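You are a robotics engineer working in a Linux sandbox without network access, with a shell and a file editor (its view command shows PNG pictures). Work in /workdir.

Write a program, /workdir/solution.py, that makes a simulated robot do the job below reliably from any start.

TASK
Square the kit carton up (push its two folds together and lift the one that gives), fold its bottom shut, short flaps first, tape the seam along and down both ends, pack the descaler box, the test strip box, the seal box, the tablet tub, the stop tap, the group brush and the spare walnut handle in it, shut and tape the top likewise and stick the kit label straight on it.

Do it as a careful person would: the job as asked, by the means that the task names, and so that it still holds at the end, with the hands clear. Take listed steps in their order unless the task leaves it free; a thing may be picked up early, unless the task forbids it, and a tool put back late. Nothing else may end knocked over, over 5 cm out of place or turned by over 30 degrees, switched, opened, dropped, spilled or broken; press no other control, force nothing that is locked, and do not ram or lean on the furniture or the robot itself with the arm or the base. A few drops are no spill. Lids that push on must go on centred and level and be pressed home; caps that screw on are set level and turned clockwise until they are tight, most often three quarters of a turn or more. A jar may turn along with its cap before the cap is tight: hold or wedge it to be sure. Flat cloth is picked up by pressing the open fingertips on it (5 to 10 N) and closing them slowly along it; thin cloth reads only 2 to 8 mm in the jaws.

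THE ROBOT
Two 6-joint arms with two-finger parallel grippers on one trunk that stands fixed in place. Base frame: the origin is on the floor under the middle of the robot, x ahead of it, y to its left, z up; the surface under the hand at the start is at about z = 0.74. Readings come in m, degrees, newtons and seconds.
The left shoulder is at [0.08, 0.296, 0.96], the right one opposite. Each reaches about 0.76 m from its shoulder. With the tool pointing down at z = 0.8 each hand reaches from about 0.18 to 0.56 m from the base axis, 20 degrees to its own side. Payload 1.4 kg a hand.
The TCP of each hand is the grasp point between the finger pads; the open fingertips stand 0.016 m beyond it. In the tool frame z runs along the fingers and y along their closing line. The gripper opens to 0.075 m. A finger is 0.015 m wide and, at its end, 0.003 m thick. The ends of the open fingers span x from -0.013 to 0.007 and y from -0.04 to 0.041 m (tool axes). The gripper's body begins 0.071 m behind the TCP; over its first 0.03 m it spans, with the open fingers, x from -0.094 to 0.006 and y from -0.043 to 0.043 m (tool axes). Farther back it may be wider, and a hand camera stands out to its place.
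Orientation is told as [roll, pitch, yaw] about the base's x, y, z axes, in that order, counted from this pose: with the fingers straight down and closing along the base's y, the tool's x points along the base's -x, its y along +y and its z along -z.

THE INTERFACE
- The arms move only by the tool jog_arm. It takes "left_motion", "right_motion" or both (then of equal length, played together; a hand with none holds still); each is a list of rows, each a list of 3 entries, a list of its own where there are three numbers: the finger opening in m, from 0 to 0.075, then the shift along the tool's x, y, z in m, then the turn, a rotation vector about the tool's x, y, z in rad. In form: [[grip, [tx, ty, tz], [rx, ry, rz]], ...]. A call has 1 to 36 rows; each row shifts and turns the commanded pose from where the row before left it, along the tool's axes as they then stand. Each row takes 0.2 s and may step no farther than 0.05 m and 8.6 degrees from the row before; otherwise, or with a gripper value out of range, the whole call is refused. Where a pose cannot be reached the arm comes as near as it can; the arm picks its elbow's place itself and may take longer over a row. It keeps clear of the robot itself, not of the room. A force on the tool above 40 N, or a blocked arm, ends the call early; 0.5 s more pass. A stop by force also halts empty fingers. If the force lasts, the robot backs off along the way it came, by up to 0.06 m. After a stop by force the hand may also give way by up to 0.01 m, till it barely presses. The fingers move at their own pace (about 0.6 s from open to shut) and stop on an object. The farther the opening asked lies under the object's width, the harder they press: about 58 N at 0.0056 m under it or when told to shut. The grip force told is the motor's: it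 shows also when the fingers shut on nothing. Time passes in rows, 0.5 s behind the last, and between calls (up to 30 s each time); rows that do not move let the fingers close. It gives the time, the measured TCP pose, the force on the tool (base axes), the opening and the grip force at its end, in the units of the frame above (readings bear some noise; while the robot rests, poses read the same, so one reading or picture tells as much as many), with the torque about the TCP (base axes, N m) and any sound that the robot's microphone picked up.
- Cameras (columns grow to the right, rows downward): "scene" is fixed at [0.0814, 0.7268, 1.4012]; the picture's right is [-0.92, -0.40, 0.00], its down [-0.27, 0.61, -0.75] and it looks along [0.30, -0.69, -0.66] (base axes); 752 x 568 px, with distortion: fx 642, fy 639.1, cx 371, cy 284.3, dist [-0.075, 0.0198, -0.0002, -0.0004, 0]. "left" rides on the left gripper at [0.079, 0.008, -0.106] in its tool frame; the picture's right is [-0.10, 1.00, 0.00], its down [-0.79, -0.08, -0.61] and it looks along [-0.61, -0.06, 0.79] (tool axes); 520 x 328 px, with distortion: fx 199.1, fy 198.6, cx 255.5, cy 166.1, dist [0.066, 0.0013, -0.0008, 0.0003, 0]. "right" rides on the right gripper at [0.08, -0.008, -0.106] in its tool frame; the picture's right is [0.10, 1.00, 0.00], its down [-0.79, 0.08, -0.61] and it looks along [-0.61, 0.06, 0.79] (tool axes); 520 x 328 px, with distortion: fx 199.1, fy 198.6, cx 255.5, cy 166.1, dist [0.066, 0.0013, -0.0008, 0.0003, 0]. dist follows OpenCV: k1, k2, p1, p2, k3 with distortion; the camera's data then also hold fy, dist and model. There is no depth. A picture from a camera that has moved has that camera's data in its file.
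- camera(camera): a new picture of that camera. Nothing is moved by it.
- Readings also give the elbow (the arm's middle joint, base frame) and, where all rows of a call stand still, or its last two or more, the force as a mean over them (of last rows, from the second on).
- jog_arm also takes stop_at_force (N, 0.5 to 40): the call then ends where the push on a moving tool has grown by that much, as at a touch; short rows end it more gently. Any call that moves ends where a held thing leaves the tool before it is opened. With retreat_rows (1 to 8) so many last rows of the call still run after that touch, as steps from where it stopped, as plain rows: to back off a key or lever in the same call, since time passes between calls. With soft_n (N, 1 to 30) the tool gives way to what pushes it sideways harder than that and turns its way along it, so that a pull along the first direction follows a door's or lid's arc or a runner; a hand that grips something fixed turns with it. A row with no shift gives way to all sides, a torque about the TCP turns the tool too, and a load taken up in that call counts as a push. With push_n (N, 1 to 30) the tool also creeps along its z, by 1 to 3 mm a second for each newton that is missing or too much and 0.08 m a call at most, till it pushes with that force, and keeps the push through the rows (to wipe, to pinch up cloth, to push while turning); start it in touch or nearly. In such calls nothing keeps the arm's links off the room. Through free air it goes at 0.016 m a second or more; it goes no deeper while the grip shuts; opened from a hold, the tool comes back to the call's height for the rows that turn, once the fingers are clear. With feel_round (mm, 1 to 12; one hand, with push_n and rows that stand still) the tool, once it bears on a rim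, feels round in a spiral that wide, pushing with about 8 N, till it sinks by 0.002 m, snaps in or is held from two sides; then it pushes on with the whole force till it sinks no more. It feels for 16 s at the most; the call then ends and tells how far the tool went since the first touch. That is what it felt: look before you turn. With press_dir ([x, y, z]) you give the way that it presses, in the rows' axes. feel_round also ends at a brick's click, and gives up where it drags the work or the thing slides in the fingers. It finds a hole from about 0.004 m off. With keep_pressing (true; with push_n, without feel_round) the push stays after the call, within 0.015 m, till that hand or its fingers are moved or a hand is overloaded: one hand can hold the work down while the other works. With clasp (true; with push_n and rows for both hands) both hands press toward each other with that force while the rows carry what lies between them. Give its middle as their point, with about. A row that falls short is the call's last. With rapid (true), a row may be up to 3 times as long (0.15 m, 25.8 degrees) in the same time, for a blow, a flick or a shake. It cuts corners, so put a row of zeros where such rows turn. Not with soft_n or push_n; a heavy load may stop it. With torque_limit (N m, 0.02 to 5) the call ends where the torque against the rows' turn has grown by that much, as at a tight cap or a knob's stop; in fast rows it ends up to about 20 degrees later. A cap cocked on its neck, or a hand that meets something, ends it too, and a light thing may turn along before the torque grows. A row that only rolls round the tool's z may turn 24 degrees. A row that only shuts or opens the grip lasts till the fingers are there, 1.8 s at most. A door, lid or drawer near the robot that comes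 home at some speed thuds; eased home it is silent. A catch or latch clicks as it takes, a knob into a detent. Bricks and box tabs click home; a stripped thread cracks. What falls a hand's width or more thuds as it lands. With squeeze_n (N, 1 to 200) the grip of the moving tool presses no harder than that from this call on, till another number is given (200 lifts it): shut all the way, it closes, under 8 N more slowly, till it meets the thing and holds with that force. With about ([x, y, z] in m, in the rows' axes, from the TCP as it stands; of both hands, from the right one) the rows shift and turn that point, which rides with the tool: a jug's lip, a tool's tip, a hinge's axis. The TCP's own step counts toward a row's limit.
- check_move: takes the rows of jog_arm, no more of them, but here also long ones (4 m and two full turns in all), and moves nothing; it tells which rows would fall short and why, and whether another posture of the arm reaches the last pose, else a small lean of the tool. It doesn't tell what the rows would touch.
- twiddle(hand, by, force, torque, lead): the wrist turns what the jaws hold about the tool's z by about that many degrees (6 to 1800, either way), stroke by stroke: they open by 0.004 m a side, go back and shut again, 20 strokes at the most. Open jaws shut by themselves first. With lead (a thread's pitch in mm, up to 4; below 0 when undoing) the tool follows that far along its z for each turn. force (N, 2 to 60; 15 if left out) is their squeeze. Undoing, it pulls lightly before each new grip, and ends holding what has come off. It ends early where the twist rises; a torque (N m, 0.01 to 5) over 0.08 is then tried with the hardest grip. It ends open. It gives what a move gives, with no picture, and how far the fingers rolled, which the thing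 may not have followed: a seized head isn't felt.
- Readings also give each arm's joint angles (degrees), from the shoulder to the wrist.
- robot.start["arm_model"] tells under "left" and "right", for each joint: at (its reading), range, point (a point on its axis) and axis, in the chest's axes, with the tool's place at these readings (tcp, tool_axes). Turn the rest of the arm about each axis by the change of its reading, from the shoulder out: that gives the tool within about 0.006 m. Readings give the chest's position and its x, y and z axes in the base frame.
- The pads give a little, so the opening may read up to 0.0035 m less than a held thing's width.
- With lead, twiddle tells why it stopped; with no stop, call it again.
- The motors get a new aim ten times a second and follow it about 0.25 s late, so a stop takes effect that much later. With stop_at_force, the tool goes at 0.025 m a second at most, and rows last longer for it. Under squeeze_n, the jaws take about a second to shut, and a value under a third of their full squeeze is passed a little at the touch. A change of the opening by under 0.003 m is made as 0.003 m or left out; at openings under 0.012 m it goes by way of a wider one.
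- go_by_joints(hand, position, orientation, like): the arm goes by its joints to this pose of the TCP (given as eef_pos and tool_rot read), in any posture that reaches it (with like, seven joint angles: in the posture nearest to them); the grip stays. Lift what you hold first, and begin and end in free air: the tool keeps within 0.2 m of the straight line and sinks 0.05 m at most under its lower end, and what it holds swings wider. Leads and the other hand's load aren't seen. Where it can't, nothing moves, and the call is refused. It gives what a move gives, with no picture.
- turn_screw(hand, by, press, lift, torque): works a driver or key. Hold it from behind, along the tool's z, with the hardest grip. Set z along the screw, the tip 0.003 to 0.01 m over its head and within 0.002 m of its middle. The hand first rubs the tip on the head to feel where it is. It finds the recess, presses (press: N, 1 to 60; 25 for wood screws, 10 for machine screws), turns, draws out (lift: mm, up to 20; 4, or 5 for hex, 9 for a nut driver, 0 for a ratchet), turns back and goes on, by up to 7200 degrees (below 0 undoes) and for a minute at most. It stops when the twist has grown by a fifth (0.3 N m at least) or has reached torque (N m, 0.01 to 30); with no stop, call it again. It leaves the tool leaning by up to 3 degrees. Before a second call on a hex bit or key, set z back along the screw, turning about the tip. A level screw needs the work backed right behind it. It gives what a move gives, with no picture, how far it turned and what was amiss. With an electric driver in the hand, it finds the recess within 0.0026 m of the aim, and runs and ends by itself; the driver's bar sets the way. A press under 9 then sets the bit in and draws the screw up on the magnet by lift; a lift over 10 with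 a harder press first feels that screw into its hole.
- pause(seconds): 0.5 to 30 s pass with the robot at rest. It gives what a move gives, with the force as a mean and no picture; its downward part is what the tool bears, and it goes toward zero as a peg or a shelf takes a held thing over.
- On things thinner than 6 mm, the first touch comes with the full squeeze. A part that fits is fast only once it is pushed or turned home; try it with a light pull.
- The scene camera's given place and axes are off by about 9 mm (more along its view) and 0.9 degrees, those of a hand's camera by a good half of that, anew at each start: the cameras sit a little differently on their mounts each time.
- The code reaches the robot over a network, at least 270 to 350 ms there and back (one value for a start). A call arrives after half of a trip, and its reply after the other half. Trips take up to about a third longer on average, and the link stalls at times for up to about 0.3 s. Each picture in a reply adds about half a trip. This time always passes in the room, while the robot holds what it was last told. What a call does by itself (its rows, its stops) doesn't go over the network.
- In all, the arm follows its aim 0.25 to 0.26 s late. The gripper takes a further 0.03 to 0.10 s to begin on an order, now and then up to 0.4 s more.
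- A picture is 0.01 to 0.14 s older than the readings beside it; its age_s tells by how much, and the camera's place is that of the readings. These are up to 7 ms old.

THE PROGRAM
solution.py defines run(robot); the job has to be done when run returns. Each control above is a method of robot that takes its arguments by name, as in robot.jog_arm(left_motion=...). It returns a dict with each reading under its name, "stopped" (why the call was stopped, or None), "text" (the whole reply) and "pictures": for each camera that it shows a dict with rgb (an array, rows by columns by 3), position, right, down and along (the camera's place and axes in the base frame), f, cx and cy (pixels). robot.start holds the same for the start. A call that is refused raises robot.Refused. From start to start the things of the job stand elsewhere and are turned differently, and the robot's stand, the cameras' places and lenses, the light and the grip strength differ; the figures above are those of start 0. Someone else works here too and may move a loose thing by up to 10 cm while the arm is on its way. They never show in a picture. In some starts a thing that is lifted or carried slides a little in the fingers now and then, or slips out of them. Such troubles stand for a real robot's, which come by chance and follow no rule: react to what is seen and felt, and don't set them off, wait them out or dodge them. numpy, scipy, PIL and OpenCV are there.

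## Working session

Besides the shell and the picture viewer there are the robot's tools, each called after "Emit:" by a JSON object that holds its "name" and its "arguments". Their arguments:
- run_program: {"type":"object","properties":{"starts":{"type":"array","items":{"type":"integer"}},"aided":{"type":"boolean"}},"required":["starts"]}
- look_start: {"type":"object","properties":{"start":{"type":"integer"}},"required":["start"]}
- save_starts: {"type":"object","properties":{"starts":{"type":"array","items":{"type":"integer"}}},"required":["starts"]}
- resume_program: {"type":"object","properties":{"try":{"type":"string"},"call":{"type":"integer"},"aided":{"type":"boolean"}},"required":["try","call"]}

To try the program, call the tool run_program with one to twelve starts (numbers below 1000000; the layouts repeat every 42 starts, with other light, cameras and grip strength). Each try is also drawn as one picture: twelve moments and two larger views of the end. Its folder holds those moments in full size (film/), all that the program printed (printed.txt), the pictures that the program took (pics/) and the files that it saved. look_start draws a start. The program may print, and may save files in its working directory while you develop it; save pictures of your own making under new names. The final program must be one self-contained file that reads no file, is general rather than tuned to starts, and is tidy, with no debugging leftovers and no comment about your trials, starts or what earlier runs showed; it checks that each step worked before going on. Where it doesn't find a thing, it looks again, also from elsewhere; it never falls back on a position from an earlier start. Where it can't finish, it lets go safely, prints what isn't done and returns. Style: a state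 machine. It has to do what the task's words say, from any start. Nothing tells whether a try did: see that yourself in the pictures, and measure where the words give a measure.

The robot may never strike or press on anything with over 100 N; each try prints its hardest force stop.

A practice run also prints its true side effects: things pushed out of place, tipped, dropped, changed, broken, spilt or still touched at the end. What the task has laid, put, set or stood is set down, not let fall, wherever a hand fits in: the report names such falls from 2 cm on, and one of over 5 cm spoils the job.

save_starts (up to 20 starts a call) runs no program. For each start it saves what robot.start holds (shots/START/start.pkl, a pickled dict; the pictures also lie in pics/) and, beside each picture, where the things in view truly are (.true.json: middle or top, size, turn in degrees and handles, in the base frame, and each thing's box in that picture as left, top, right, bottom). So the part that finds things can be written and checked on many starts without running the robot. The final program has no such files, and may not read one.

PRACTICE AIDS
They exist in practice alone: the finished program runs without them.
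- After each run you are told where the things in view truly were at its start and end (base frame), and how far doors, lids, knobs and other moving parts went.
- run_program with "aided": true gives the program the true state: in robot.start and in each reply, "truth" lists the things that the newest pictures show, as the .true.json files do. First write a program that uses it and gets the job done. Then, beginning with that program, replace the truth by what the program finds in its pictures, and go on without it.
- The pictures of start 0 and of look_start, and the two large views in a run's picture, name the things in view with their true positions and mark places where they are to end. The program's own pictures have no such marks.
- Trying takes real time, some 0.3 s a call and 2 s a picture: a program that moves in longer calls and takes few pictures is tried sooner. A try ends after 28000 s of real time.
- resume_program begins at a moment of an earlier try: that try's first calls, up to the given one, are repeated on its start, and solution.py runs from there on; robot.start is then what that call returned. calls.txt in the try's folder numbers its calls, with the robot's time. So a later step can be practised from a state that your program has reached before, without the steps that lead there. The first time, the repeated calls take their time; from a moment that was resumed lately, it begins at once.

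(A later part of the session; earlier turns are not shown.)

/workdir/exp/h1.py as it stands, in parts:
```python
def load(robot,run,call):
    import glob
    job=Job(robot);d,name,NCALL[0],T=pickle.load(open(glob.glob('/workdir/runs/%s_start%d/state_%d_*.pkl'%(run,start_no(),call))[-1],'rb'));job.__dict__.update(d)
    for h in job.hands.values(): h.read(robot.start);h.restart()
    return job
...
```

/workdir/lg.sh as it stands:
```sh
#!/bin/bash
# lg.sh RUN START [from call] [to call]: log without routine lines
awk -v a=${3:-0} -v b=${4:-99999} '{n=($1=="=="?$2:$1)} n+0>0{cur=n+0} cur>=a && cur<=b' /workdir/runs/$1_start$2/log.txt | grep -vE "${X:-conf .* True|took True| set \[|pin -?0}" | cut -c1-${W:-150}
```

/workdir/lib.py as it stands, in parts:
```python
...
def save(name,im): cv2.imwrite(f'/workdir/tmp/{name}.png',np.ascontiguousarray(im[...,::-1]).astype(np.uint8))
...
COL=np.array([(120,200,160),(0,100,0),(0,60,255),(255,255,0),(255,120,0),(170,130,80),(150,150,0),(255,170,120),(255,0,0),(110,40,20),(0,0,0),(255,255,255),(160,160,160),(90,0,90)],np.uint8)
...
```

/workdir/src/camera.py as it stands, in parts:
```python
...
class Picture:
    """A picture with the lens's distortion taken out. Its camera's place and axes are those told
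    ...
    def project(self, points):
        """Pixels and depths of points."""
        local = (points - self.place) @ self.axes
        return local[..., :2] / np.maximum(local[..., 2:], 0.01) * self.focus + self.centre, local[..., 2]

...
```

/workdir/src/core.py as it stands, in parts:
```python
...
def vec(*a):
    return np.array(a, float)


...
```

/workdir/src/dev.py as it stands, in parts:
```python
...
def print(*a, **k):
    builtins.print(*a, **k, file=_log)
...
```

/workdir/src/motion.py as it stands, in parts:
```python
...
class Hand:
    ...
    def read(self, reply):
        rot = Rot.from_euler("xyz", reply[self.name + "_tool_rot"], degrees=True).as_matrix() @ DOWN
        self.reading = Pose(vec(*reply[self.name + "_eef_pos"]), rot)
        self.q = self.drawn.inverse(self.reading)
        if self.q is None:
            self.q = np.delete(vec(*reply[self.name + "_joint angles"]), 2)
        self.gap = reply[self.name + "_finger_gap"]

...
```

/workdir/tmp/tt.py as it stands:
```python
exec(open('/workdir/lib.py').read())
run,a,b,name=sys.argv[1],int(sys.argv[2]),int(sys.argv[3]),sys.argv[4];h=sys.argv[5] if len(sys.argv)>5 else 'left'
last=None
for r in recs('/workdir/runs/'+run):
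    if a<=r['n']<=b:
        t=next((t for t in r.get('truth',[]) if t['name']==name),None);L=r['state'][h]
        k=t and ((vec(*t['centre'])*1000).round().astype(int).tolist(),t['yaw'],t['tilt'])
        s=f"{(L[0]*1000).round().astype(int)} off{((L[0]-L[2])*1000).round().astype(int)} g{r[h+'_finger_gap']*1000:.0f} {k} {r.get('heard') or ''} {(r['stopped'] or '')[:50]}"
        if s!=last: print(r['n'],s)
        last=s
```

```bash
cd /workdir && cat src/fold.py
```

```text
# ---------------------------------------------------------------- squaring, turning and folding the carton

ASIDE, FORK_ASIDE = 0.047, 0.035      # how far on the near side of the middle the fingers touch short flaps and folds


def flap_axes(inward, edge, lean_in, lean_along):
    """The tool across a flap, fingers down; they lean to point inward and along its edge."""
    return turn(np.cross(inward, Z), lean_in) @ turn(np.cross(edge, Z), lean_along) @ tool_axes(-Z, -edge)


def on_flap(carton, inward, fold, radius, outside=0.0):
    """The point on an upper flap's middle line at this radius from its hinge, and the way it moves in folding."""
    short = abs(inward @ carton.along) > 0.7
    hinge = carton.middle + (SHORT_HINGE if short else LONG_HINGE) * Z - ((LENGTH if short else WIDTH) + BOARD) / 2 * inward
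    way = cos(fold) * inward - sin(fold) * Z
    return hinge + radius * (cos(fold) * Z + sin(fold) * inward) - outside * way, way


def press_pose(hand, point):
    """Shut fingers that stand on a point. The farther and higher it is, the more they lean."""
    reach = point - hand.arm.base
    out = heading(bearing(reach))
    return tip_at(point, tool_axes(-Z + np.interp(norm(reach[:2]) + 0.6 * reach[2], (0.36, 0.52), (0.2, 0.6)) * out, -out))


def fork_pose(carton, skew, depth):
    """The open right hand with the fold that lifts on its lower finger, `depth` from the tip."""
    u, pitch = carton.along, 68
    slope = lambda degrees: cos(degrees) * u + sin(degrees) * Z
    touch = (carton.at + LENGTH / 2 * u + BOARD * Z - FORK_ASIDE * carton.across + WIDTH * slope(skew)
             + BOARD * slope(skew - 90) - depth * slope(max(skew, pitch)))
    fingers = np.interp(skew, (60, 125), (0.3, 0.4)) * carton.across - slope(pitch)
    return tip_at(touch + OPEN / 2 * slope(pitch + 90), tool_axes(fingers, -carton.across)), touch


def pin_pose(carton, outside, height):
    """The left hand's shut fingers at the near edge, where the lower flap stands out from under the upper one."""
    u, w = carton.along, carton.across
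    return tip_at(carton.at - 0.03 * u - (LONG_HINGE + FLAP + outside) * w + height * Z, tool_axes(-Z + 0.47 * w + 0.27 * u, -u))


def stop_pose(carton, away=0.0, height=0.001, lean=37):
    """The left hand's shut fingers against the fold that stays down."""
    u, w = carton.along, carton.across
    return tip_at(carton.at - (LENGTH / 2 + away) * u - FORK_ASIDE * w + height * Z, tool_axes(sin(lean) * u - cos(lean) * Z, -w))


def clasp_pose(hand, point, u, pitch, away=0.0):
    """Shut fingers on a short wall; the point is the middle between both hands."""
    s = hand.arm.side
    lean = turn(-u, pitch) @ np.cross(Z, u)
    return tip_at(point - s * (LENGTH / 2 + BOARD / 2 + away) * u, tool_axes(cos(74) * lean + sin(74) * s * u, s * u))


def short_pinch(hand, carton, raised=0.0):
    """The fingers on both sides of the upright short flap on this hand's side."""
    edge = heading(carton.yaw + carton.skew)
    inward = hand.arm.side * np.cross(edge, Z)
    point = carton.middle + (SHORT_HINGE + FLAP - 0.02 + raised) * Z - hand.arm.side * (LENGTH + BOARD) / 2 * carton.along
    return Pose(point, flap_axes(inward, edge, 0, 20))


def short_push(hand, carton, fold, force=0.0):
    """The end of the outer finger's pad on a short flap. As the hand sinks, it keeps near the near long flap,
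    which then fits in under the camera's arm."""
    inward = hand.arm.side * carton.along
    touch, way = on_flap(carton, inward, fold, 0.06, BOARD / 2)
    touch = touch + 0.002 * inward - np.interp(fold, (0, 45), (0.02, ASIDE)) * carton.across
    R = flap_axes(inward, carton.across, np.interp(fold, (0, 60, 90, 130), (0, 22, 22, 12)), np.interp(fold, (60, 110), (12, 0)))
    gap = np.interp(fold, (70, 105), (0.045, 0.016))
    return tip_at(touch + gap / 2 * np.sign(R[:, 1] @ inward) * R[:, 1], R).opened(gap).pushing(force * way, touch)


def short_ready(hand, carton, raised=0.0):
    """The fingers on both sides of a short flap or above it, not yet touching it."""
    inward = hand.arm.side * carton.along
    tip = short_push(hand, carton, 0).tip - 0.014 * inward + raised * Z
    return tip_at(tip, flap_axes(inward, carton.across, 0, 12 + 160 * raised)).opened(0.045)


def astride(hand, carton, depth, gap, clear=0.0):
    """Open fingers astride a short wall: the outer one so far clear of it, the inner one on its folded flap."""
    inward = hand.arm.side * carton.along
    middle = on_flap(carton, inward, 0, -depth)[0] + ((gap - BOARD) / 2 - clear) * inward - ASIDE * carton.across
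    return tip_at(middle, flap_axes(inward, carton.across, 0, np.interp(depth, (-0.05, 0.0), (15, 0)))).opened(gap)


def long_pinch(carton, side, fold, depth=0.03, lead=0.0):
    """The left hand's fingers on both sides of the near (side 1) or far (side -1) long flap."""
    inward = side * carton.across
    return tip_at(on_flap(carton, inward, fold, FLAP - depth)[0], flap_axes(inward, carton.along, -fold - lead, 25))


def long_push(hand, carton, fold, force=0.0):
    """Shut fingers on a long flap: the left ones on the far flap, the right ones on the near flap."""
    s, u = hand.arm.side, carton.along
    inward = -s * carton.across
    touch, way = on_flap(carton, inward, fold, np.interp(fold, (30, 90), (0.07, 0.064)), BOARD / 2)
    fingers = -Z + 0.4 * inward + 0.9 * u if s > 0 else -Z + 0.7 * inward - 0.4 * u
    return tip_at(touch - s * np.interp(fold, (35, 55, 85), (0.015, 0.025, 0.04)) * u, tool_axes(fingers, -X)).pushing(force * way)


def steps(first, last, size):
    """Even steps from the first value (left out) to the last."""
    return np.linspace(first, last, int(np.ceil(abs(last - first) / size)) + 1)[1:]


class Folder(Carrier):
    """The robot as it works on the carton."""

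    def each(self, pose_of):
        return {hand: pose_of(hand) for hand in self.hands.values()}

    def swing_both(self, poses):
        for hand, pose in poses.items():
            self.swing(hand, pose)

    def spots(self, yaws):
        """The carton, square, at free places in the middle of the table."""
        places = product(np.arange(0.36, 0.5, 0.01), np.arange(-0.04, 0.05, 0.02), yaws)
        return [replace(self.carton.moved(x, y, yaw), skew=90.0) for x, y, yaw in places if x > self.edges[0][0] + 0.105
                and gap_between(block(vec(x, y), yaw, (0.25, 0.18, 0)), self.standing_about()) > 0.015]

    def slide(self, *goals):
        """Presses on the flat or shut carton with both hands and slides it to these places in turn."""
        start = self.carton
        if start.skew > 45:
            height, ys = start.block()[2][2], (-0.065, -0.04, 0.04, 0.065) if start.standing else (-0.03, 0.03)
            spots = [(vec(-x, y, height), vec(x, -y, height)) for x in (0.095, 0.07) for y in ys]
        else:
            spots = [(vec(a, y, 0.009), vec(a + 0.24, y, 0.01)) for a in (-0.09, -0.03, 0.02) for y in (0.0, -0.08, 0.04)]

        def paths(spot, cartons):
            return {hand: [press_pose(hand, carton.at + turn(Z, carton.yaw) @ point) for carton in cartons]
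                    for hand, point in zip(self.hands.values(), spot)}
        spot, _ = self.easiest(spots, lambda spot: paths(spot, (start, start.towards(goals[0], 0.5), *goals)), without=["carton"])
        way = paths(spot, start.way_to(*goals))
        self.swing_both(self.each(lambda hand: (way[hand][0] + 0.035 * Z).opened(0.0)))
        self.settle(self.left, self.right, within=0.003)
        force = (-8.0 if start.shut else -5.0) * Z
        self.both(self.each(lambda hand: way[hand][0].pushing(force)), 6)
        felt = self.each(lambda hand: np.clip((hand.pose.p - hand.aim.p) @ Z, -0.005, 0.003) * Z)
        self.track(self.each(lambda hand: [pose.pushing(force) + felt[hand] for pose in way[hand]]), chunk=5, most=0.9 * norm(force), within=0.004)
        self.both(self.each(lambda hand: way[hand][-1] + 0.04 * Z), 4)
        self.carton = goals[-1]

    def pin_down(self, outside, height):
        """Lowers the left fingertips at the flat carton's near edge and then presses; returns their height."""
        pose = pin_pose(self.carton, outside, height)
        self.move(self.left, pose, step=0.003)
        self.both({self.left: pose.pushing(0.5 * self.carton.across - 7 * Z)}, 4)
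        return self.left.pose.tip[2] - TABLE

    def pin(self):
        """Feels for the strip of the lower sheet that stands out and presses on it; returns its felt height."""
        carton, left = self.carton, self.left
        table = self.pin_down(0.016, 0.001)
        inside, clear = 0.009, 0.0058
        for _ in range(4):
            self.move(left, left.aim.slack(), pin_pose(carton, 0.016, table + 0.02))
            hover = table + clear
            for outside in np.linspace(0.014, -inside, 4):
                self.move(left, pin_pose(carton, outside, hover), step=0.004)
                hover += 0.7 * (TABLE + table + clear - left.pose.tip[2])
            height = self.pin_down(-inside, table + 0.0025)
            if height > table + 0.0055:
                clear -= 0.001
            elif height < table + 0.0008:
                inside, clear = inside + 0.004, clear + 0.0005
            else:
                return height
        return None

    def break_open(self):
        """Holds the lower sheet down by its edge and pushes the right fold toward the left one, so that it rises.
        Returns whether the hold lasted."""
        carton, left, right = self.carton, self.left, self.right

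        def push(skew, share=1.0):
            pose, touch = fork_pose(carton, skew, np.interp(skew, (10, 60), (0.007, 0.018)))
            along, up = np.interp(skew, (2, 25, 60), (3.5, 4, 3.8)), np.interp(skew, (2, 25, 60), (1, 0.6, -0.3))
            return pose.pushing(share * (up * Z - along * (carton.along + 0.45 * carton.across)), touch)
        ready = push(2).slack() + 0.015 * carton.along
        self.swing_both({left: pin_pose(carton, 0.016, 0.04).opened(0.0), right: (ready + 0.05 * Z).opened(OPEN)})
        self.settle(left, right, within=0.002)
        self.both({left: pin_pose(carton, 0.016, 0.012), right: ready.pushing(-0.5 * Z)}, 5)
        strip = self.pin()
        holding = lambda: strip is not None and left.pose.tip[2] > TABLE + strip - 0.0013
        if holding():
            self.move(right, push(2), step=0.008)
            self.play({right: [push(skew) for skew in steps(2, 35, 3)]})
        held = holding()
        if held:
            self.play({right: [push(skew) for skew in steps(35, 60, 3)]})
            self.play({right: [push(skew, np.interp(skew, (15, 60), (0.1, 0.8))) for skew in steps(60, 10, 5)]})
        elif strip is not None:
            self.play({right: [push(skew, 0) for skew in steps(35, 5, 5)]})
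        self.move(right, right.aim.slack() + 0.03 * carton.along + 0.01 * Z, right.aim.slack() + 0.03 * carton.along + 0.06 * Z)
        self.move(left, left.pose + 0.003 * Z, pin_pose(carton, 0.005, 0.06), step=0.015)
        return held

    def push_square(self):
        """Pushes the two folds together, and the short walls on past upright, so that they stay square."""
        carton, left, right = self.carton, self.left, self.right
        u, first = carton.along, carton.skew
        along = lambda skew: np.interp(skew, (15, 45, 60, 90, 110, 135), (8, 6.5, 5.5, 3.5, 2, 1))
        down = lambda skew: np.interp(skew, (15, 45, 60, 90, 100, 120, 135), (0, 1.5, 2, 4, 6, 5, 4))
        stop = lambda force: stop_pose(carton).pushing(force * u - 2 * Z)

        def push(skew, along, down):
            pose, touch = fork_pose(carton, skew, np.interp(skew, (2, 10, 60, 90, 135), (0.008, 0.016, 0.022, 0.024, 0.034)))
            return pose.pushing(-along * u - down * Z, touch)

        def squeeze(skews, share=1.0):
            self.play({left: [stop(share * along(skew)) for skew in skews],
                       right: [push(skew, share * along(skew), share * down(skew)) for skew in skews]})
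        ready = push(first, 0, 0) + 0.02 * u
        self.swing_both({left: stop_pose(carton, 0.018, 0.05).opened(0.0), right: (ready + 0.05 * Z).opened(OPEN)})
        self.settle(left, right, within=0.003)
        self.both({left: stop_pose(carton, 0.018, 0.003), right: ready}, 5)
        for force in (2, along(first)):
            self.both({left: stop(force), right: push(first, force, 0)}, 6)
        midway = max(52.0, first + 5)
        squeeze(steps(first, midway, 2.5))
        if norm(left.pose.tip - right.pose.tip) > norm(left.aim.tip - right.aim.tip) + 0.024:
            squeeze(steps(midway, first, 5), 0.2)
            self.both({left: stop_pose(carton, 0.025, 0.05), right: ready + 0.02 * Z})
            return
        squeeze(steps(midway, max(100.0, midway + 3), 2.5))
        self.move(left, stop_pose(carton, 0.04, 0.04), stop_pose(carton, 0.14, 0.1, 15))
        self.play({right: [push(skew, along(skew), down(skew)) for skew in steps(100, 136, 3)]})
        self.pause(2)
        self.play({right: [push(skew, 0, np.interp(skew, (95, 130), (-3, 2))) for skew in steps(136, 85, 5)]})
        self.move(right, right.aim.slack() + 0.05 * (u + Z))

    def roll_plan(self, carton, x):
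        """For rolling the carton away from the robot by a quarter turn: the way of the point between the hands,
        as (point, long axis, pitch), and the carton after it."""
        below = carton.middle[2] - TABLE
        ahead = WIDTH / 2 + BOARD if carton.standing else LONG_HINGE + (BOARD / 2 if carton.shut else FLAP)
        first = carton.middle - 0.035 * carton.across
        way = []
        for angle, lift in [(0, 0), (0, 0.005)] + [(a, 0.012) for a in range(5, 91, 5)] + [(90, 0.006), (90, 0), (90, -0.005)]:
            share = min(angle / 60, 1.0)
            place = first + vec(angle / 90 * (x - first[0]), -share * first[1], 0)
            point = on_table(place, below * cos(angle) + (ahead + 0.035) * sin(angle) + lift)
            way.append((point, heading(carton.yaw + share * (-90 - carton.yaw)), 37 + angle))
        if carton.standing:
            return way, Carton(on_table((x, 0)), -90.0, 90.0, shut=True)
        return way, Carton(on_table((x, 0)), -90.0, carton.skew, standing=True, shut=carton.shut)

    def clasps(self, carton):
        return self.each(lambda hand: [clasp_pose(hand, *at) for at in self.roll_plan(carton, 0.38)[0][:13:4]])

    def roll(self):
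        """Clasps the carton by its short walls, off their middle, and lets it turn between the fingertips."""
        def leaving(hand, way):
            point, u, pitch = way[-2]
            return [clasp_pose(hand, point + 0.003 * Z, u, pitch - 5, 0.018), clasp_pose(hand, point + 0.03 * Z, u, pitch - 45, 0.06)]

        def poses(x):
            way = self.roll_plan(self.carton, x)[0]
            return self.each(lambda hand: [clasp_pose(hand, *at) for at in way[10::5]] + leaving(hand, way))
        places = [x for x in np.arange(0.32, 0.45, 0.01) if x > self.edges[0][0] + 0.11]
        x, _ = self.easiest(places, poses, lambda x: abs(x - 0.37) / 50, without=["carton"])
        way, after = self.roll_plan(self.carton, x)
        first, u, pitch = way[0]
        pressing = lambda hand, point, u, pitch: clasp_pose(hand, point, u, pitch).pushing(4 * hand.arm.side * u + 0.5 * Z)
        self.swing_both(self.each(lambda hand: clasp_pose(hand, first + 0.07 * Z, u, pitch + 15, 0.04).opened(0.0)))
        self.both(self.each(lambda hand: clasp_pose(hand, first, u, pitch, 0.025)))
        self.settle(self.left, self.right, within=0.003)
        self.both(self.each(lambda hand: pressing(hand, *way[0])), 8)
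        self.carton, self.or_else = after, [self.carton]
        self.play(self.each(lambda hand: [pressing(hand, *at) for at in way[1:]]))
        self.both(self.each(lambda hand: leaving(hand, way)[0]), 4)
        self.both(self.each(lambda hand: leaving(hand, way)[1]))

    def steer(self, goal):
        """Takes the open carton by its short flaps and slides it to a new place.
        Returns whether both were gripped, which squares it."""
        start = self.carton
        self.swing_both(self.each(lambda hand: short_pinch(hand, start, 0.06).opened(0.045)))
        self.settle(self.left, self.right, within=0.003)
        self.both(self.each(lambda hand: short_pinch(hand, start)), 4)
        self.play(self.each(lambda hand: [hand.aim.opened(0.0)]), squeeze_n=30)
        gripped = [hand.gap > 0.001 for hand in self.hands.values()]
        if any(gripped):
            self.track(self.each(lambda hand: [short_pinch(hand, carton) for carton in start.way_to(goal, goal)]), chunk=4, most=6.0, within=0.004)
            self.carton = goal
        self.play(self.each(lambda hand: [hand.aim.opened(0.045)]))
        self.both(self.each(lambda hand: short_pinch(hand, self.carton, 0.06)))
        return all(gripped)

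    def fold_short(self, farthest=135):
        """Folds both short flaps at once, and well past level, as they spring back."""
        carton = self.carton
        force = lambda fold: np.interp(fold, (0, 15, 90, 135), (1, 5.5, 5.5, 7.5))
        self.swing_both(self.each(lambda hand: short_ready(hand, carton, 0.05)))
        self.settle(self.left, self.right, within=0.003)
        self.both(self.each(lambda hand: short_ready(hand, carton)), 4)
        self.play(self.each(lambda hand: [short_push(hand, carton, fold, force(fold)) for fold in (0, *steps(0, farthest, 5))]))
        self.carton = replace(carton, folds=(0.0, 70.0, 0.0, 70.0))
        self.play(self.each(lambda hand: [short_push(hand, carton, fold) for fold in steps(farthest, 60, 8)]))
        self.both(self.each(lambda hand: astride(hand, carton, -0.055, 0.06, 0.008)))

    def crease_short(self, farthest=152):
        """Squeezes each short flap against its wall so far that it springs back to level.
        Returns False if a hand is held up by a flap that still stands."""
        carton, depth = self.carton, 0.032
        hinge = carton.middle[2] + SHORT_HINGE
        self.swing_both(self.each(lambda hand: astride(hand, carton, -0.09, 0.06, 0.008)))
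        self.both(self.each(lambda hand: astride(hand, carton, -0.04, 0.06, 0.008)))
        self.settle(self.left, self.right, within=0.002)
        self.play(self.each(lambda hand: [astride(hand, carton, deep, 0.06, 0.008).pushing(np.interp(deep, (-0.02, 0), (0, -6)) * Z)
                                          for deep in steps(-0.04, depth, 0.008)]))
        down = all(hand.pose.tip[2] < hinge - 0.012 for hand in self.hands.values())
        if down:
            self.track(self.each(lambda hand: [astride(hand, carton, depth, gap).pushing(-5 * Z) for gap in (0.05, 0.042, 0.034, 0.034)]),
                       within=0.002, most=5.0, squeeze_n=200)
            gap = lambda hand: BOARD + (hinge - hand.pose.tip[2]) * np.tan(np.radians(180 - farthest))
            self.play(self.each(lambda hand: [astride(hand, carton, depth, gap(hand)).pushing(-5 * Z)] * 2))
        self.play(self.each(lambda hand: [astride(hand, carton, depth, gap, 0.004) for gap in (0.036, 0.05) if down]
                            + [astride(hand, carton, deep, 0.06, 0.008) for deep in steps(depth, -0.09, 0.02)]))
        self.carton = replace(carton, folds=(carton.folds[0], 90.0 * down, carton.folds[2], 90.0 * down))
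        return down

    def bend_long(self, side, farthest, goal=None):
        """Pinches a long flap and bends it over; with a goal, then slides the carton there by it."""
        carton, left = self.carton, self.left
        first = carton.folds[1 - side]
        self.make_way(left)
        self.swing(left, long_pinch(carton, side, first, -0.03).opened(0.04))
        self.settle(left, within=0.003)
        self.move(left, long_pinch(carton, side, first), step=0.015)
        self.set_grip(left, 0.0, squeeze_n=200)
        if left.gap < 0.001:
            self.set_grip(left, 0.04)
            self.move(left, long_pinch(carton, side, first, -0.03))
            raise Trouble("a long flap was not gripped")
        self.play({left: [long_pinch(carton, side, fold, lead=min(fold, 5)).pushing(-5 * Z) for fold in (first, *steps(first, farthest, 5))]})
        rest = 0.55 * farthest
        self.play({left: [long_pinch(carton, side, fold).pushing(-2 * Z) for fold in steps(farthest, rest, 5)]})
        if goal is not None:
            self.track({left: [long_pinch(moved, side, rest) for moved in carton.way_to(goal, goal)]}, within=0.004)
            carton = goal
        self.set_grip(left, 0.035)
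        self.move(left, long_pinch(carton, side, rest, -0.035))
        folds = list(carton.folds)
        folds[1 - side] = rest
        self.carton = replace(carton, folds=tuple(folds))

    def press_long(self):
        """Pushes both long flaps down together; returns whether they went all the way."""
        carton = self.carton
        first = min(carton.folds[0], carton.folds[2]) - 5
        outward = lambda hand: hand.arm.side * carton.across
        self.swing_both(self.each(lambda hand: (long_push(hand, carton, first) + 0.03 * Z + 0.035 * outward(hand)).opened(0.0)))
        self.settle(self.left, self.right, within=0.003)
        self.both(self.each(lambda hand: long_push(hand, carton, first) + 0.012 * outward(hand)))
        force = lambda fold: np.interp(fold - first, (5, 25, 70), (0, 4.5, 6))
        self.track(self.each(lambda hand: [long_push(hand, carton, fold, force(fold)) for fold in steps(first, 90, 4)]), most=6.0, within=0.006)
        down = max(hand.pose.tip[2] for hand in self.hands.values()) < carton.top[2] + 0.014
        self.play(self.each(lambda hand: [long_push(hand, carton, fold) for fold in (80, 70, 60, 50)]))
        self.both(self.each(lambda hand: hand.aim + 0.05 * Z + 0.06 * outward(hand)))
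        self.carton = replace(carton, folds=(47.0, carton.folds[1], 47.0, carton.folds[3]))
        return down
```

```bash
cd /workdir && cat src/tape.py src/label.py
```

```text
# ---------------------------------------------------------------- taping

ROLLER, ROLLER_RADIUS = vec(0.235, -0.033, 0.023), 0.0115      # in the gun's axes, as it sags in the jaws
SEAM_END = LENGTH / 2 + BOARD / 2
TAIL = 0.055


def gun_grasp(gun):
    return replace(grasp_of(gun, 0, 6), gap=0.06)


def seam_axes(carton):
    """The way that the tape is drawn, the side that the right hand is on, and up."""
    return np.array([-carton.along, -carton.across, Z])


def gun_pose(carton, grasp, place, pitch, force=np.zeros(3)):
    """The right hand with the gun's roller at a place in the seam's axes, the handle raised by `pitch`."""
    way, side, _ = axes = seam_axes(carton)
    nose = -cos(pitch) * way - sin(pitch) * Z
    G, roller = np.column_stack([nose, np.cross(side, nose), side]), carton.top + place @ axes
    return Pose(roller + G @ (grasp.pose.p - ROLLER), G @ grasp.pose.R).pushing(force @ axes, roller)


def seam_hold(carton, height=0.0, down=0.0, along=0.0):
    """The left hand's open fingers, one on each long flap."""
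    pose = tip_at(carton.top + 0.005 * carton.along + height * Z, flap_axes(carton.across, carton.along, 0, 28))
    return pose.pushing(along * carton.along - down * Z)


def side_hold(carton, height=0.0, down=0.0, along=0.0):
    """The left hand's fingers on the far long flap, beside the gun's way."""
    u, w = carton.along, carton.across
    pose = tip_at(carton.top - 0.02 * u + 0.064 * w + height * Z, tool_axes(-Z - 0.58 * w + 0.25 * u, -w))
    return pose.pushing(along * u - down * Z)


def unpressed(carton):
    """The carton before its long flaps are pressed, which turns an empty one a little."""
    return replace(carton, yaw=carton.yaw - 5 * (not carton.shut))


def tape_shows(pictures, points, normal, across):
    """For each point on a face of the carton: whether most pictures that show it well have it in another colour
    than the board on both sides, or else whether none shows it."""
    patches = points[:, None] + vec(-0.008, 0.008, -0.055, -0.04, 0.04, 0.055)[:, None] * across
    votes = np.zeros(len(points))
    for picture in pictures:
        red, blue = (picture.sample(np.float32(tones(picture)[..., k]), patches) for k in (0, 1))
        taped = np.hypot(*(hue[:, :2].mean(1) - np.median(hue[:, 2:], 1) for hue in (red, blue))) > 0.07
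        seen = (picture.sample(np.float32(showing(picture, "cardboard", "tape", "orange", "walnut", "brass", "black")), patches) > 0.99).all(1)
        votes += seen * (unit(picture.place - points) @ normal > 0.33) * np.where(taped, 1, -0.9)
    return votes >= 0


class Stroke:
    """Leads the gun's roller over the carton. The wrist is soft, so each step makes up for what the last fell short."""

    def __init__(self, rig):
        self.rig, self.carton, self.grasp = rig, rig.carton, rig.right.holds[1]
        self.lead = np.zeros(3)

    def place(self):
        pose = self.rig.right.pose
        roller = pose.p + pose.R @ self.grasp.pose.R.T @ (ROLLER - self.grasp.pose.p)
        return seam_axes(self.carton) @ (roller - self.carton.top)

    def to(self, along, up, pitch, push=0.0, down=0.0, pressing=None):
        """One step, with a force along the seam and one downward. On the axis `pressing` the carton sets the place."""
        wanted = vec(along, 0, up)
        pose = gun_pose(self.carton, self.grasp, wanted + self.lead, pitch, vec(push, 0, -down))
        self.rig.move(self.rig.right, pose, step=0.012, turn_step=5, carrying=True)
        miss = wanted - self.place()
        if pressing is not None:
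            miss[pressing] = -0.8 * self.lead[pressing]
        self.lead = np.clip(self.lead + 0.6 * miss, -0.04, 0.04)
        return self.place()

    def on_top(self, along, up, pitch, push, down):
        """One step on the carton's top; returns the roller's height."""
        height = self.to(along, up, pitch, push, down, pressing=2)[2]
        if height < -0.012:
            raise Trouble("the roller has slipped off the top")
        return height


class Taper(Folder):
    """The robot with the tape gun."""

    def taping_spot(self):
        """The spot that the carton can be slid to by a flap and where a stroke is easiest."""
        wall, grasp = SEAM_END + ROLLER_RADIUS, gun_grasp(self.gun)
        places = ((-wall - 0.04, -TAIL, 106), (-wall, 0.012, 104), (wall - 0.02, 0.012, 34), (wall, -0.035, 32), (wall + 0.04, -TAIL, 62))

        def paths(spot):
            before = unpressed(spot)
            return {self.left: [seam_hold(spot, 0.08), seam_hold(spot), *[side_hold(spot)] * 3, long_pinch(before, 1, 29, -0.02),
                                long_push(self.left, before, 20) + 0.02 * (Z + spot.across)],
                    self.right: [gun_pose(spot, grasp, vec(along, 0, up), pitch) for along, up, pitch in places] + [parked(self.right)] * 2}
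        best = on_table((0.455 if self.carton.shut else 0.44, 0))
        held, self.right.held = self.right.held, balls_of(self.gun, grasp)
        try:
            return self.easiest(self.spots(range(-50, -25, 3)), paths, lambda spot: norm(spot.at - best) / 5 + abs(spot.yaw + 32) / 700,
                                without=["carton"], touch=0.02)[0]
        finally:
            self.right.held = held

    def tape_up_the_end(self, stroke):
        """Rolls the tape up the right end and over its edge. The force is eased there, or the roller would leap."""
        carton, left, wall = self.carton, self.left, -SEAM_END - ROLLER_RADIUS
        self.swing(self.right, gun_pose(carton, stroke.grasp, vec(wall - 0.04, 0, -0.04), 106), carrying=True)
        self.swing(left, seam_hold(carton, 0.085).opened(0.06))
        self.settle(left, within=0.003)
        self.move(left, seam_hold(carton, 0.045), seam_hold(carton, 0.02, 6), seam_hold(carton, 0, 14), step=0.008)
        for short in (0.025, 0.025, 0.005):
            stroke.to(wall - short, -TAIL, 106)
        stroke.to(wall, -TAIL, 106, 3, pressing=0)
        self.move(left, seam_hold(carton, 0, 16, 4))
        wall = stroke.to(wall, -TAIL, 106, 7, pressing=0)[0]
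        for up in steps(-TAIL, 0.012, 0.0065):
            if stroke.to(wall, up, 106, np.interp(up, (-0.024, -0.008), (7, 2)), pressing=0)[0] > wall + 0.005:
                break
        self.move(left, seam_hold(carton, 0, 16))
        for along in (0.016, *[0.026] * 5):
            if stroke.to(wall + along, 0.008, 102, 1, 1, 2)[0] > wall + 0.023:
                break
        for along, down in ((0.026, 4), (0.026, 8), (0.032, 9), (0.042, 10)):
            stroke.on_top(wall + along, 0.008, 106 - 280 * along, 2, down)
        return wall + along

    def tape_along(self, stroke, first):
        """Moves the holding hand aside and rolls the tape along the seam; returns the roller's height."""
        carton, left = self.carton, self.left
        self.move(left, left.pose + 0.01 * Z, left.pose + 0.04 * Z - 0.02 * carton.along, step=0.02)
        self.move(left, side_hold(carton, 0.03).opened(0.03), side_hold(carton), side_hold(carton, 0, 14), step=0.015)
        top = stroke.place()[2]
        for along in (*steps(first, 0.095, 0.018), 0.101, 0.107):
            height = stroke.on_top(along, top, np.interp(along, (first, 0.09), (92, 34)), 2, 7)
            top = max(height, top - 0.002)
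        return top

    def tape_down_the_end(self, stroke, top):
        """Rolls the tape over the left edge and down that end, and tips the gun so that its blade cuts."""
        carton, left, r = self.carton, self.left, ROLLER_RADIUS
        self.move(left, side_hold(carton, 0, 16, -3))
        top = min(top, stroke.to(0.105, top, 32, 1.5, 1, 2)[2] + 0.001)
        for along in steps(0.105, SEAM_END + 0.03, 0.004):
            wall, _, height = stroke.to(along, top, 32, 1.5, 1, 2)
            if height < top - 0.005:
                break
        for _ in range(8):
            wall, _, height = stroke.to(wall + 0.003, min(height - 0.009, top - r), 32, 1, 1)
            if height < top - r - 0.001:
                break
        for push in (0, -3, -7):
            wall = stroke.to(wall, top - r - 0.008, 32, push, 1, 0)[0]
        for up in steps(top - r - 0.008, top - r - TAIL + 0.008, 0.008):
            stroke.to(wall, up, 32, -7, 2, 0)
        self.heard = ""
        for pitch in (41, 49, 56, 63, 70):
            stroke.to(wall + max(0.0, 0.0314 * cos(112.5 - pitch) - r), up, pitch, -6, pressing=0)
            if "snap" in self.heard:
                break
        self.move(left, side_hold(carton, 0, 16))
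        stroke.to(wall + 0.04, up, pitch)
        self.move(left, left.pose + 0.01 * Z, left.pose + 0.05 * Z + 0.03 * carton.across, step=0.02)

    def tape_holds(self):
        """Looks at both ends of the carton; tells whether tape lies down them and all along the seam."""
        carton, pictures = self.carton, []
        u, w = carton.along, carton.across
        for hand in self.hands.values():
            s = hand.arm.side
            poses = {view: view_of(carton.top - s * SEAM_END * u - 0.02 * Z, view[0], bearing(s * u) + view[1], view[2], dip=26)
                     for view in product((0.2, 0.24, 0.17), range(-60, 61, 15), (35, 45, 55))}
            view, ease = self.easiest(poses, lambda view: {hand: [poses[view]]}, gap=OPEN,
                                      cost=lambda view: (1 - cos(view[1]) * cos(view[2])) / 25 + abs(view[0] - 0.2) / 10)
            if ease > 0.012:
                self.swing(hand, poses[view].opened(OPEN))
                self.pause(0.5)
                pictures.append(self.picture(hand))
        pictures.append(self.picture())
        seam = tape_shows(pictures, carton.top + np.linspace(-0.11, 0.11, 23)[:, None] * u, Z, w)
        ends = [tape_shows(pictures, carton.top + s * (SEAM_END + BOARD / 2) * u - steps(0.01, 0.038, 0.007)[:, None] * Z, s * u, w)
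                for s in (-1, 1)]
        return seam.all() and np.all(ends)

    def draw_tape(self):
        """Holds the long flaps down and draws one strip up the right end, along the seam and down the left end."""
        stroke, self.or_else = Stroke(self), [replace(self.carton, folds=(90.0,) * 4)]
        self.tape_down_the_end(stroke, self.tape_along(stroke, self.tape_up_the_end(stroke)))
        self.carton, self.or_else = self.or_else[0], [self.carton]


# ---------------------------------------------------------------- the label

LABEL_LENGTH, LABEL_WIDTH, FEEDER_HEIGHT, PINCH = 0.114, 0.076, 0.075, 0.016
FREE_LENGTH = LABEL_LENGTH - PINCH


def label_pinch(tip, way, pitch):
    """The right hand with one finger over and one under the label's end."""
    return tip_at(tip, tool_axes(cos(pitch) * way - sin(pitch) * Z, np.cross(Z, way)))


def label_place(carton):
    """The middle of the near long flap."""
    return carton.top - 0.043 * carton.across


def laying_pose(carton, height):
    """The right hand so high over the carton that the label bends down to its place."""
    span = FREE_LENGTH - 0.6 * min(height, 0.056) ** 2 / FREE_LENGTH
    return label_pinch(label_place(carton) + (span - LABEL_LENGTH / 2) * carton.along + height * Z, -carton.along, 35)


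def wiping_pose(carton, point):
    """The left hand's shut fingers on the label, leaning so that their smooth side touches it."""
    return tip_at(point, tool_axes(carton.along - Z, -carton.across))


def steadying_pose(carton):
    """The right hand's shut fingers on the top's far right corner."""
    u, w = carton.along, carton.across
    return tip_at(carton.top + 0.1 * u + 0.055 * w, tool_axes(-Z - 0.55 * u + 0.3 * w, -w))


class Labeller(Packer):
    """The robot as it sticks the label on."""

    def labelling(self, carton):
        ends = [wiping_pose(carton, label_place(carton) + along * carton.along) for along in (-0.055, -0.055, 0.055)]
        return {self.left: ends, self.right: [laying_pose(carton, 0.01), laying_pose(carton, 0.12), steadying_pose(carton)]}

    def peel_label(self):
        """Pinches the end that stands out from the feeder and lifts the label off; returns False if it has been moved."""
        right, label, way = self.right, self.label, heading(self.label.yaw + 90)
        tip = label.at + FEEDER_HEIGHT * Z + (PINCH - LABEL_LENGTH / 2) * way
        lifted = tip + 0.03 * way + 0.085 * Z
        pitch, _ = self.easiest(range(20, 46, 5), lambda pitch: {right: [label_pinch(at, way, pitch) for at in (tip - 0.04 * way, lifted)]},
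                                lambda pitch: pitch / 2500, without=[label], gap=0.03)
        pinch = label_pinch(tip, way, pitch)
        self.swing(right, (pinch - 0.045 * way + 0.05 * Z).opened(0.03))
        self.pause(0.5)
        if not replace(label).confirm([self.picture(right), self.picture()]):
            return False
        self.move(right, pinch - 0.035 * way)
        self.settle(right)
        self.move(right, pinch, step=0.01)
        self.settle(right)
        self.set_grip(right, 0.0, squeeze_n=200)
        right.holds = label, None
        self.move(right, label_pinch(lifted, way, pitch), step=0.005)
        self.move(right, right.aim + 0.04 * Z - 0.08 * way, step=0.015)
        return True

    def lay_label(self):
        """Lowers the label's free end on the carton, holds it down with the left hand and lets go of the other end."""
        carton, left, right = self.carton, self.left, self.right
        press = wiping_pose(carton, label_place(carton) - 0.035 * carton.along)
        self.swing(right, laying_pose(carton, 0.13))
        self.move(right, laying_pose(carton, 0.085))
        self.settle(right)
        self.play({right: [laying_pose(carton, height) for height in steps(0.085, 0.012, 0.005)]})
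        self.swing(left, (press + 0.04 * Z).opened(0.0))
        self.settle(left, within=0.003)
        self.move(left, press, press.pushing(-6 * Z), step=0.01)
        self.set_grip(right, 0.012)
        right.holds, self.carton = None, replace(carton, labelled=True)
        self.move(right, right.aim + 0.035 * carton.along, step=0.004)
        self.move(right, right.aim + 0.04 * carton.along + 0.05 * Z)
        self.move(left, press + 0.03 * Z)

    def wipe_label(self, middle):
        """Holds the carton still and rubs the label down, lane by lane from its middle outward."""
        carton, left, right = self.carton, self.left, self.right
        hold, half = steadying_pose(carton), (LABEL_LENGTH / 2 - 0.003) * carton.along
        self.swing_both({right: (hold + 0.03 * Z).opened(0.0), left: wiping_pose(carton, middle + half + 0.03 * Z).opened(0.0)})
        self.settle(left, right, within=0.003)
        self.move(right, hold, hold.pushing(-7 * Z), hold.pushing(-14 * Z), step=0.01)
        for aside in (0.0, 0.014, -0.014, 0.028, -0.028):
            first, last = (wiping_pose(carton, middle + end + aside * carton.across) for end in (half, -half))
            self.move(left, first + 0.02 * Z, first, first.pushing(-4 * Z), last.pushing(-4 * Z), last + 0.02 * Z, step=0.012)
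        self.move(right, hold, hold + 0.04 * Z, step=0.02)

    def label_on_top(self, pictures):
        """The label's middle and its angle to the carton's sides, if the pictures show it on the carton."""
        carton = self.carton
        raised = (carton.top[2] - TABLE - FEEDER_HEIGHT) * Z
        fit = fit_outline(lambda values: [part + raised for part in self.label.placed(values)],
                          (*label_place(carton)[:2], carton.yaw + 90), (0.008, 0.008, 4.0), pictures, ["white"], -0.8)
        if fit.agreement * min(fit.views, 1) < 0.4:
            return None
        return vec(*fit.values[:2], carton.top[2]), wrap(fit.values[2] - carton.yaw, 90)
```

```bash
cd /workdir && cat lib.py | cut -c1-220 | head -60; cat tmp/fs2.py; ls runs/089_start61 | grep -E 'spot_(69|7)|state_(68|69|7)|conf' | tr '\n' ' '; W=150 ./lg.sh 089 61 675 760 | grep -v '^!!' | head -30
```

```text
import pickle,sys,time,json,glob,os
for _f in open('/workdir/src/ORDER').read().split(): exec(open(f'/workdir/src/{_f}').read())
np.set_printoptions(suppress=True,linewidth=200,precision=3)
def load_pics(f):
    out=[]
    for d in pickle.load(open(f,'rb')):
        p=Picture.__new__(Picture);p.__dict__.update(d);out.append(p)
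    return out
def recs(run):
    f=open(run+'/rec.pkl','rb');o=[]
    while 1:
        try:o.append(pickle.load(f))
        except EOFError:return o
def truths(run,upto=10**9):
    T={}
    for r in recs(run):
        if r['n']<=upto: T.update({t['name']:t for t in r.get('truth',[])})
    return T
def save(name,im): cv2.imwrite(f'/workdir/tmp/{name}.png',np.ascontiguousarray(im[...,::-1]).astype(np.uint8))
def old_survey(s):
    run=f'/workdir/runs/069_start{s}';Rr=[r for r in recs(run)];P=[]
    for d in pickle.load(open(run+'/survey.pkl','rb')):
        shot=dict(rgb=d['rgb'],f=d['focus'][0],fy=d['focus'][1],cx=d['centre'][0],cy=d['centre'][1],dist=d['dist'],position=d['place'],right=d['axes'][:,0],down=d['axes'][:,1],along=d['axes'][:,2])
        H={h:Hand(h,Rr[1]) for h in HANDS};h=None
        if d['name']!='scene':
            h=H[d['name']];R=d['axes']@d['mount'][1].T;h.reading=Pose(d['place']-R@d['mount'][0],R);h.q=d['q']
        p=Picture(shot,h)
        for o in H.values():
            if o is not h:
                if o.name=='left' or h is None or True: m,r=o.balls(o.arm.solve(Pose(vec(0.27,0.42*o.arm.side,0.99),DOWN)));p.hide(m[0],r)
        P.append(p)
    for n in('scene','left','right'):
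        t=table_tone([p for p in P if p.name==n])
        for p in P:
            if p.name==n: classify(p,t)
    return P,truths(run,101)
COL=np.array([(120,200,160),(0,100,0),(0,60,255),(255,255,0),(255,120,0),(170,130,80),(150,150,0),(255,170,120),(255,0,0),(110,40,20),(0,0,0),(255,255,255),(160,160,160),(90,0,90)],np.uint8)
class _R: pass
def fake(s,cls=None):
    """a job that knows layout s from truth"""
    sys.path.insert(0,'/workdir');from lay import things
    r=_R();r.start=pickle.load(open(f'/workdir/shots/{s}/start.pkl','rb'));J=(cls or Folder)(r);T=things(s)
    c=T['kit carton'];J.carton=Carton(on_table(c['centre']),c['yaw'])
    for t,n in [(J.gun,'blue tape gun'),(J.label,'kit label'),(J.leaflet,'leaflet')]+[(t,t.name) for t in J.items]:
        if n in T: t.at=on_table(T[n].get('handles',[T[n]['centre']])[0]);t.yaw=T[n]['yaw']
    nx={1:.23,2:.23,6:.28,8:.135,14:.23,16:.145}.get(s,.2);J.edges=(vec(nx,-.72),vec(nx+.68,.54))
    return J
def fake2(s):
    J=fake(s,Job);c=J.carton
    if J.gun.at is None: J.gun.at=on_table((J.label.at[0]-0.3,min(c.at[1]-0.43,-0.42)));J.gun.yaw=0
    nx=J.edges[0][0] if s in(1,2,6,8,14,16) else min(J.label.at[0]-0.41,0.28);J.edges=(vec(nx,-.75),vec(nx+.68,.54))
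    if J.leaflet.at is None: J.leaflet.at=on_table((nx+.6,.06));J.leaflet.yaw=-90
    return J
def draw(J,zones=()):
    im=np.full((270,420,3),255,np.uint8);px=lambda P:np.int32(np.c_[180-P[:,1]*300,280-P[:,0]*300])
    hull=lambda b:cv2.convexHull(px(rim(b)))
    cv2.rectangle(im,*px(np.array(J.edges)).tolist(),(200,240,220),-1)
    cv2.fillPoly(im,[hull(J.carton.block())],(210,170,120))
    for z in zones: cv2.polylines(im,[hull(z)],True,(150,150,150))
    for t,col in zip(J.items+[J.label,J.gun,J.leaflet],[(0,130,0),(255,120,0),(220,220,0),(0,80,255),(255,0,0),(0,0,0),(130,50,30),(180,180,180),(60,120,200),(220,220,220)]):
exec(open('/workdir/lib.py').read())
for s in (14,2,46,10,8):
  for f in sorted(glob.glob(f'/workdir/runs/088_start{s}/state_*_fold_short_flaps.pkl')):
    J,T=load_state(f[len('/workdir/runs/'):])
    def paths(carton):
        return J.each(lambda hand: [short_pinch(hand, carton, 0.04), short_ready(hand, carton, 0.05)]
                         + [short_push(hand, carton, fold) for fold in (0, 30, 90, 135)]
                         + [astride(hand, carton, depth, 0.06) for depth in (-0.08, 0.0)]+[long_pinch(carton, -1, 0, -0.03) if hand is J.left else parked(hand)])
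    c,e=J.easiest(J.spots(range(-75, -49, 5)), paths, lambda spot: -(spot.yaw + 50) / 1000, without=["carton"])
    print(s,f[-28:-20],J.edges[0][0].round(2),c.at[:2],c.yaw,round(e,3),{h.name[0]:[int(h.arm.reach(p)) for p in P] for h,P in paths(c).items()},[int(J.right.arm.reach(short_push(J.right,c,k))) for k in range(0,70,10)])
conf_704.pkl conf_724.pkl spot_708.pkl spot_721.pkl spot_728.pkl state_688_recover.pkl state_700_pack.pkl state_721_pack.pkl state_728_recover.pkl state_736_pack.pkl state_736_recover.pkl state_744_pack.pkl state_744_recover.pkl state_752_pack.pkl state_752_recover.pkl state_760_pack.pkl state_760_recover.pkl state_768_pack.pkl state_768_recover.pkl 677 inside seal box ('3 53 44', 0, 10) 
== 677 1251s pack
677 take tablet tub l at[0.28 0.44] el129 w52 lean1 tilt0
685 1267s shut | l [0.275 0.438 0.775] off[-1 -1  1] 0d g51  y-90 t90 th=89 lb=90 
Trouble in pack: the move was stopped: stopped in row 5 (left hand): the held thing left the tool; the commanded pose is now the measured one
== 688 1273s recover
700 SEE q0.91 n3 372 0 y-90 s90 f0/0 err [0 0 1] max 2 y-90 t90 th=89 rb=90 
== 700 1290s pack
700 take tablet tub l at[0.28 0.44] el129 w52 lean1 tilt0
704 conf tablet tub False q0.00 v0.0 -116,-79,-0 TILT180
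708 spot tablet tub False q0.00 v0.0 -116,-79,-0 TILT180
721 spot tablet tub True q0.56 v1.0 286,85,-0 TILT180
721 took False l z[ 0.  0. -1.] tw0 gap75
== 721 1323s pack
721 take tablet tub l at[0.68 0.6 ] el41 w52 lean-51 tilt0
724 conf tablet tub False q0.82 v1.0 286,85,-0 TILT180
728 spot tablet tub True q0.47 v2.0 339,76,-0 TILT180
728 took False l z[-0.7 -0.4 -0.6] tw0 gap75
Trouble in pack: no way to move the tablet tub
== 728 1333s recover
736 SEE q0.91 n3 372 1 y-90 s90 f0/0 err [0 1 1] max 3 y-90 t90 th=89 rb=90 
== 736 1346s pack
Trouble in pack: no way to move the tablet tub
== 736 1346s recover
744 SEE q0.91 n3 372 -1 y-90 s90 f0/0 err [ 0 -1  1] max 2 y-90 t90 th=89 rb=90 
== 744 1354s pack
Trouble in pack: no way to move the tablet tub
== 744 1354s recover
752 SEE q0.91 n3 372 -1 y-90 s90 f0/0 err [ 0 -1  1] max 2 y-90 t90 th=89 lb=90 
== 752 1362s pack
```

```bash
cd /workdir && python3 tmp/tt.py 089_start61 684 700 'tablet tub' | cut -c1-160; sed -n 60,100p lib.py | cut -c1-250; python3 - <<'E'
exec(open('/workdir/lib.py').read())
ims=[]
for n in (708,721,724,728):
    f=f'runs/089_start61/spot_{n}.pkl' if n!=724 else 'runs/089_start61/conf_724.pkl'
    d=pickle.load(open(f,'rb'));print(n,len(d['pics']))
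d=pickle.load(open('runs/089_start61/spot_721.pkl','rb'))
P=[Picture.__new__(Picture) for _ in d['pics']]
for p,q in zip(P,d['pics']): p.__dict__.update(q)
rows=[]
for p in P[:4]:
    im=p.rgb.copy();lab=COL[p.labels]
    for pt in (vec(.392,.518,.76),vec(.68,.6,.775)):
        px=p.project(pt[None])[0][0].astype(int)
        cv2.circle(im,px.tolist(),25,(255,0,0),1)
    rows.append(np.hstack([im[:240],lab[:240]]))
save('e',np.vstack(rows))
E
```

```text
684 [275 438 776] off[-1 -1  2] g74 ([277, 440, 760], 110.0, 0)  
685 [275 438 775] off[-1 -1  1] g51 ([277, 439, 760], 110.0, 0)  
686 [275 438 786] off[-1 -1  0] g51 ([278, 440, 771], 110.0, 0)  
687 [275 438 819] off[-2 -1  0] g51 ([278, 440, 804], 110.0, 0)  
688 [392 386 870] off[  45  383 -115] g31 ([392, 518, 759], -166.0, 180)  stopped in row 5 (left hand): the held thing left 
689 [392 386 871] off[0 0 1] g13 ([392, 518, 759], -166.0, 180)  
690 [278 439 820] off[2 0 1] g0 ([392, 518, 759], -166.0, 180)  
691 [276 439 783] off[ 0  0 -1] g0 ([392, 518, 759], -166.0, 180)  
692 [277 440 774] off[1 1 0] g0 ([392, 518, 759], -166.0, 180)  
693 [274 440 772] off[-2  1 -2] g68 ([392, 518, 759], -166.0, 180)  
694 [277 439 849] off[0 0 0] g68 ([392, 518, 759], -166.0, 180)  
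695 [ 182  170 1028] off[-1  0  3] g75 ([392, 518, 759], -166.0, 180)  
    for t,col in zip(J.items+[J.label,J.gun,J.leaflet],[(0,130,0),(255,120,0),(220,220,0),(0,80,255),(255,0,0),(0,0,0),(130,50,30),(180,180,180),(60,120,200),(220,220,220)]):
        if t.at is not None: cv2.fillPoly(im,[hull(t.block())],col)
    return im
def load_see(f):
    d=pickle.load(open(f,'rb'));P=[]
    for q in d['pics']:
        p=Picture.__new__(Picture);p.__dict__.update(q);P.append(p)
    d['pics']=P
    if 'got' in d: d['got']=Carton(**d['got']);d['expected']=[Carton(**e) for e in d['expected']]
    return d
def overlay(p,parts,col=(255,0,0),im=None,z=2):
    if im is None:
        im=cv2.resize(p.rgb,None,fx=z,fy=z,interpolation=cv2.INTER_CUBIC);h=cv2.resize(p.hidden,None,fx=z,fy=z,interpolation=cv2.INTER_NEAREST);im[h>0]//=2
    for part in parts: cv2.polylines(im,[cv2.convexHull(np.int32(((p.project(part)[0]+.5)*z-.5)*16))],True,col,1,cv2.LINE_AA,4)
    return im
def cerr(c,T):
    W=np.array([p[0] for p in c.panels()[::3]]);E=[]
    for n in ('kit carton','kit carton left wall','kit carton right wall','kit carton back wall'):
        if n in T: d=W-T[n]['centre'];E.append(d[norm(d).argmin()]*1000)
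    return np.array(E)
def load_state(f):
    import types
    M=sys.modules['sol']=types.ModuleType('sol');M.__dict__.update(globals());sys.modules['__main__'].Robot=_R
    d,name,n,T=pickle.load(open(glob.glob('/workdir/runs/'+f)[-1],'rb'));J=Job.__new__(Job);J.__dict__.update(d);return J,T
Picture.trust=1.0
708 2
721 4
724 1
728 2
```

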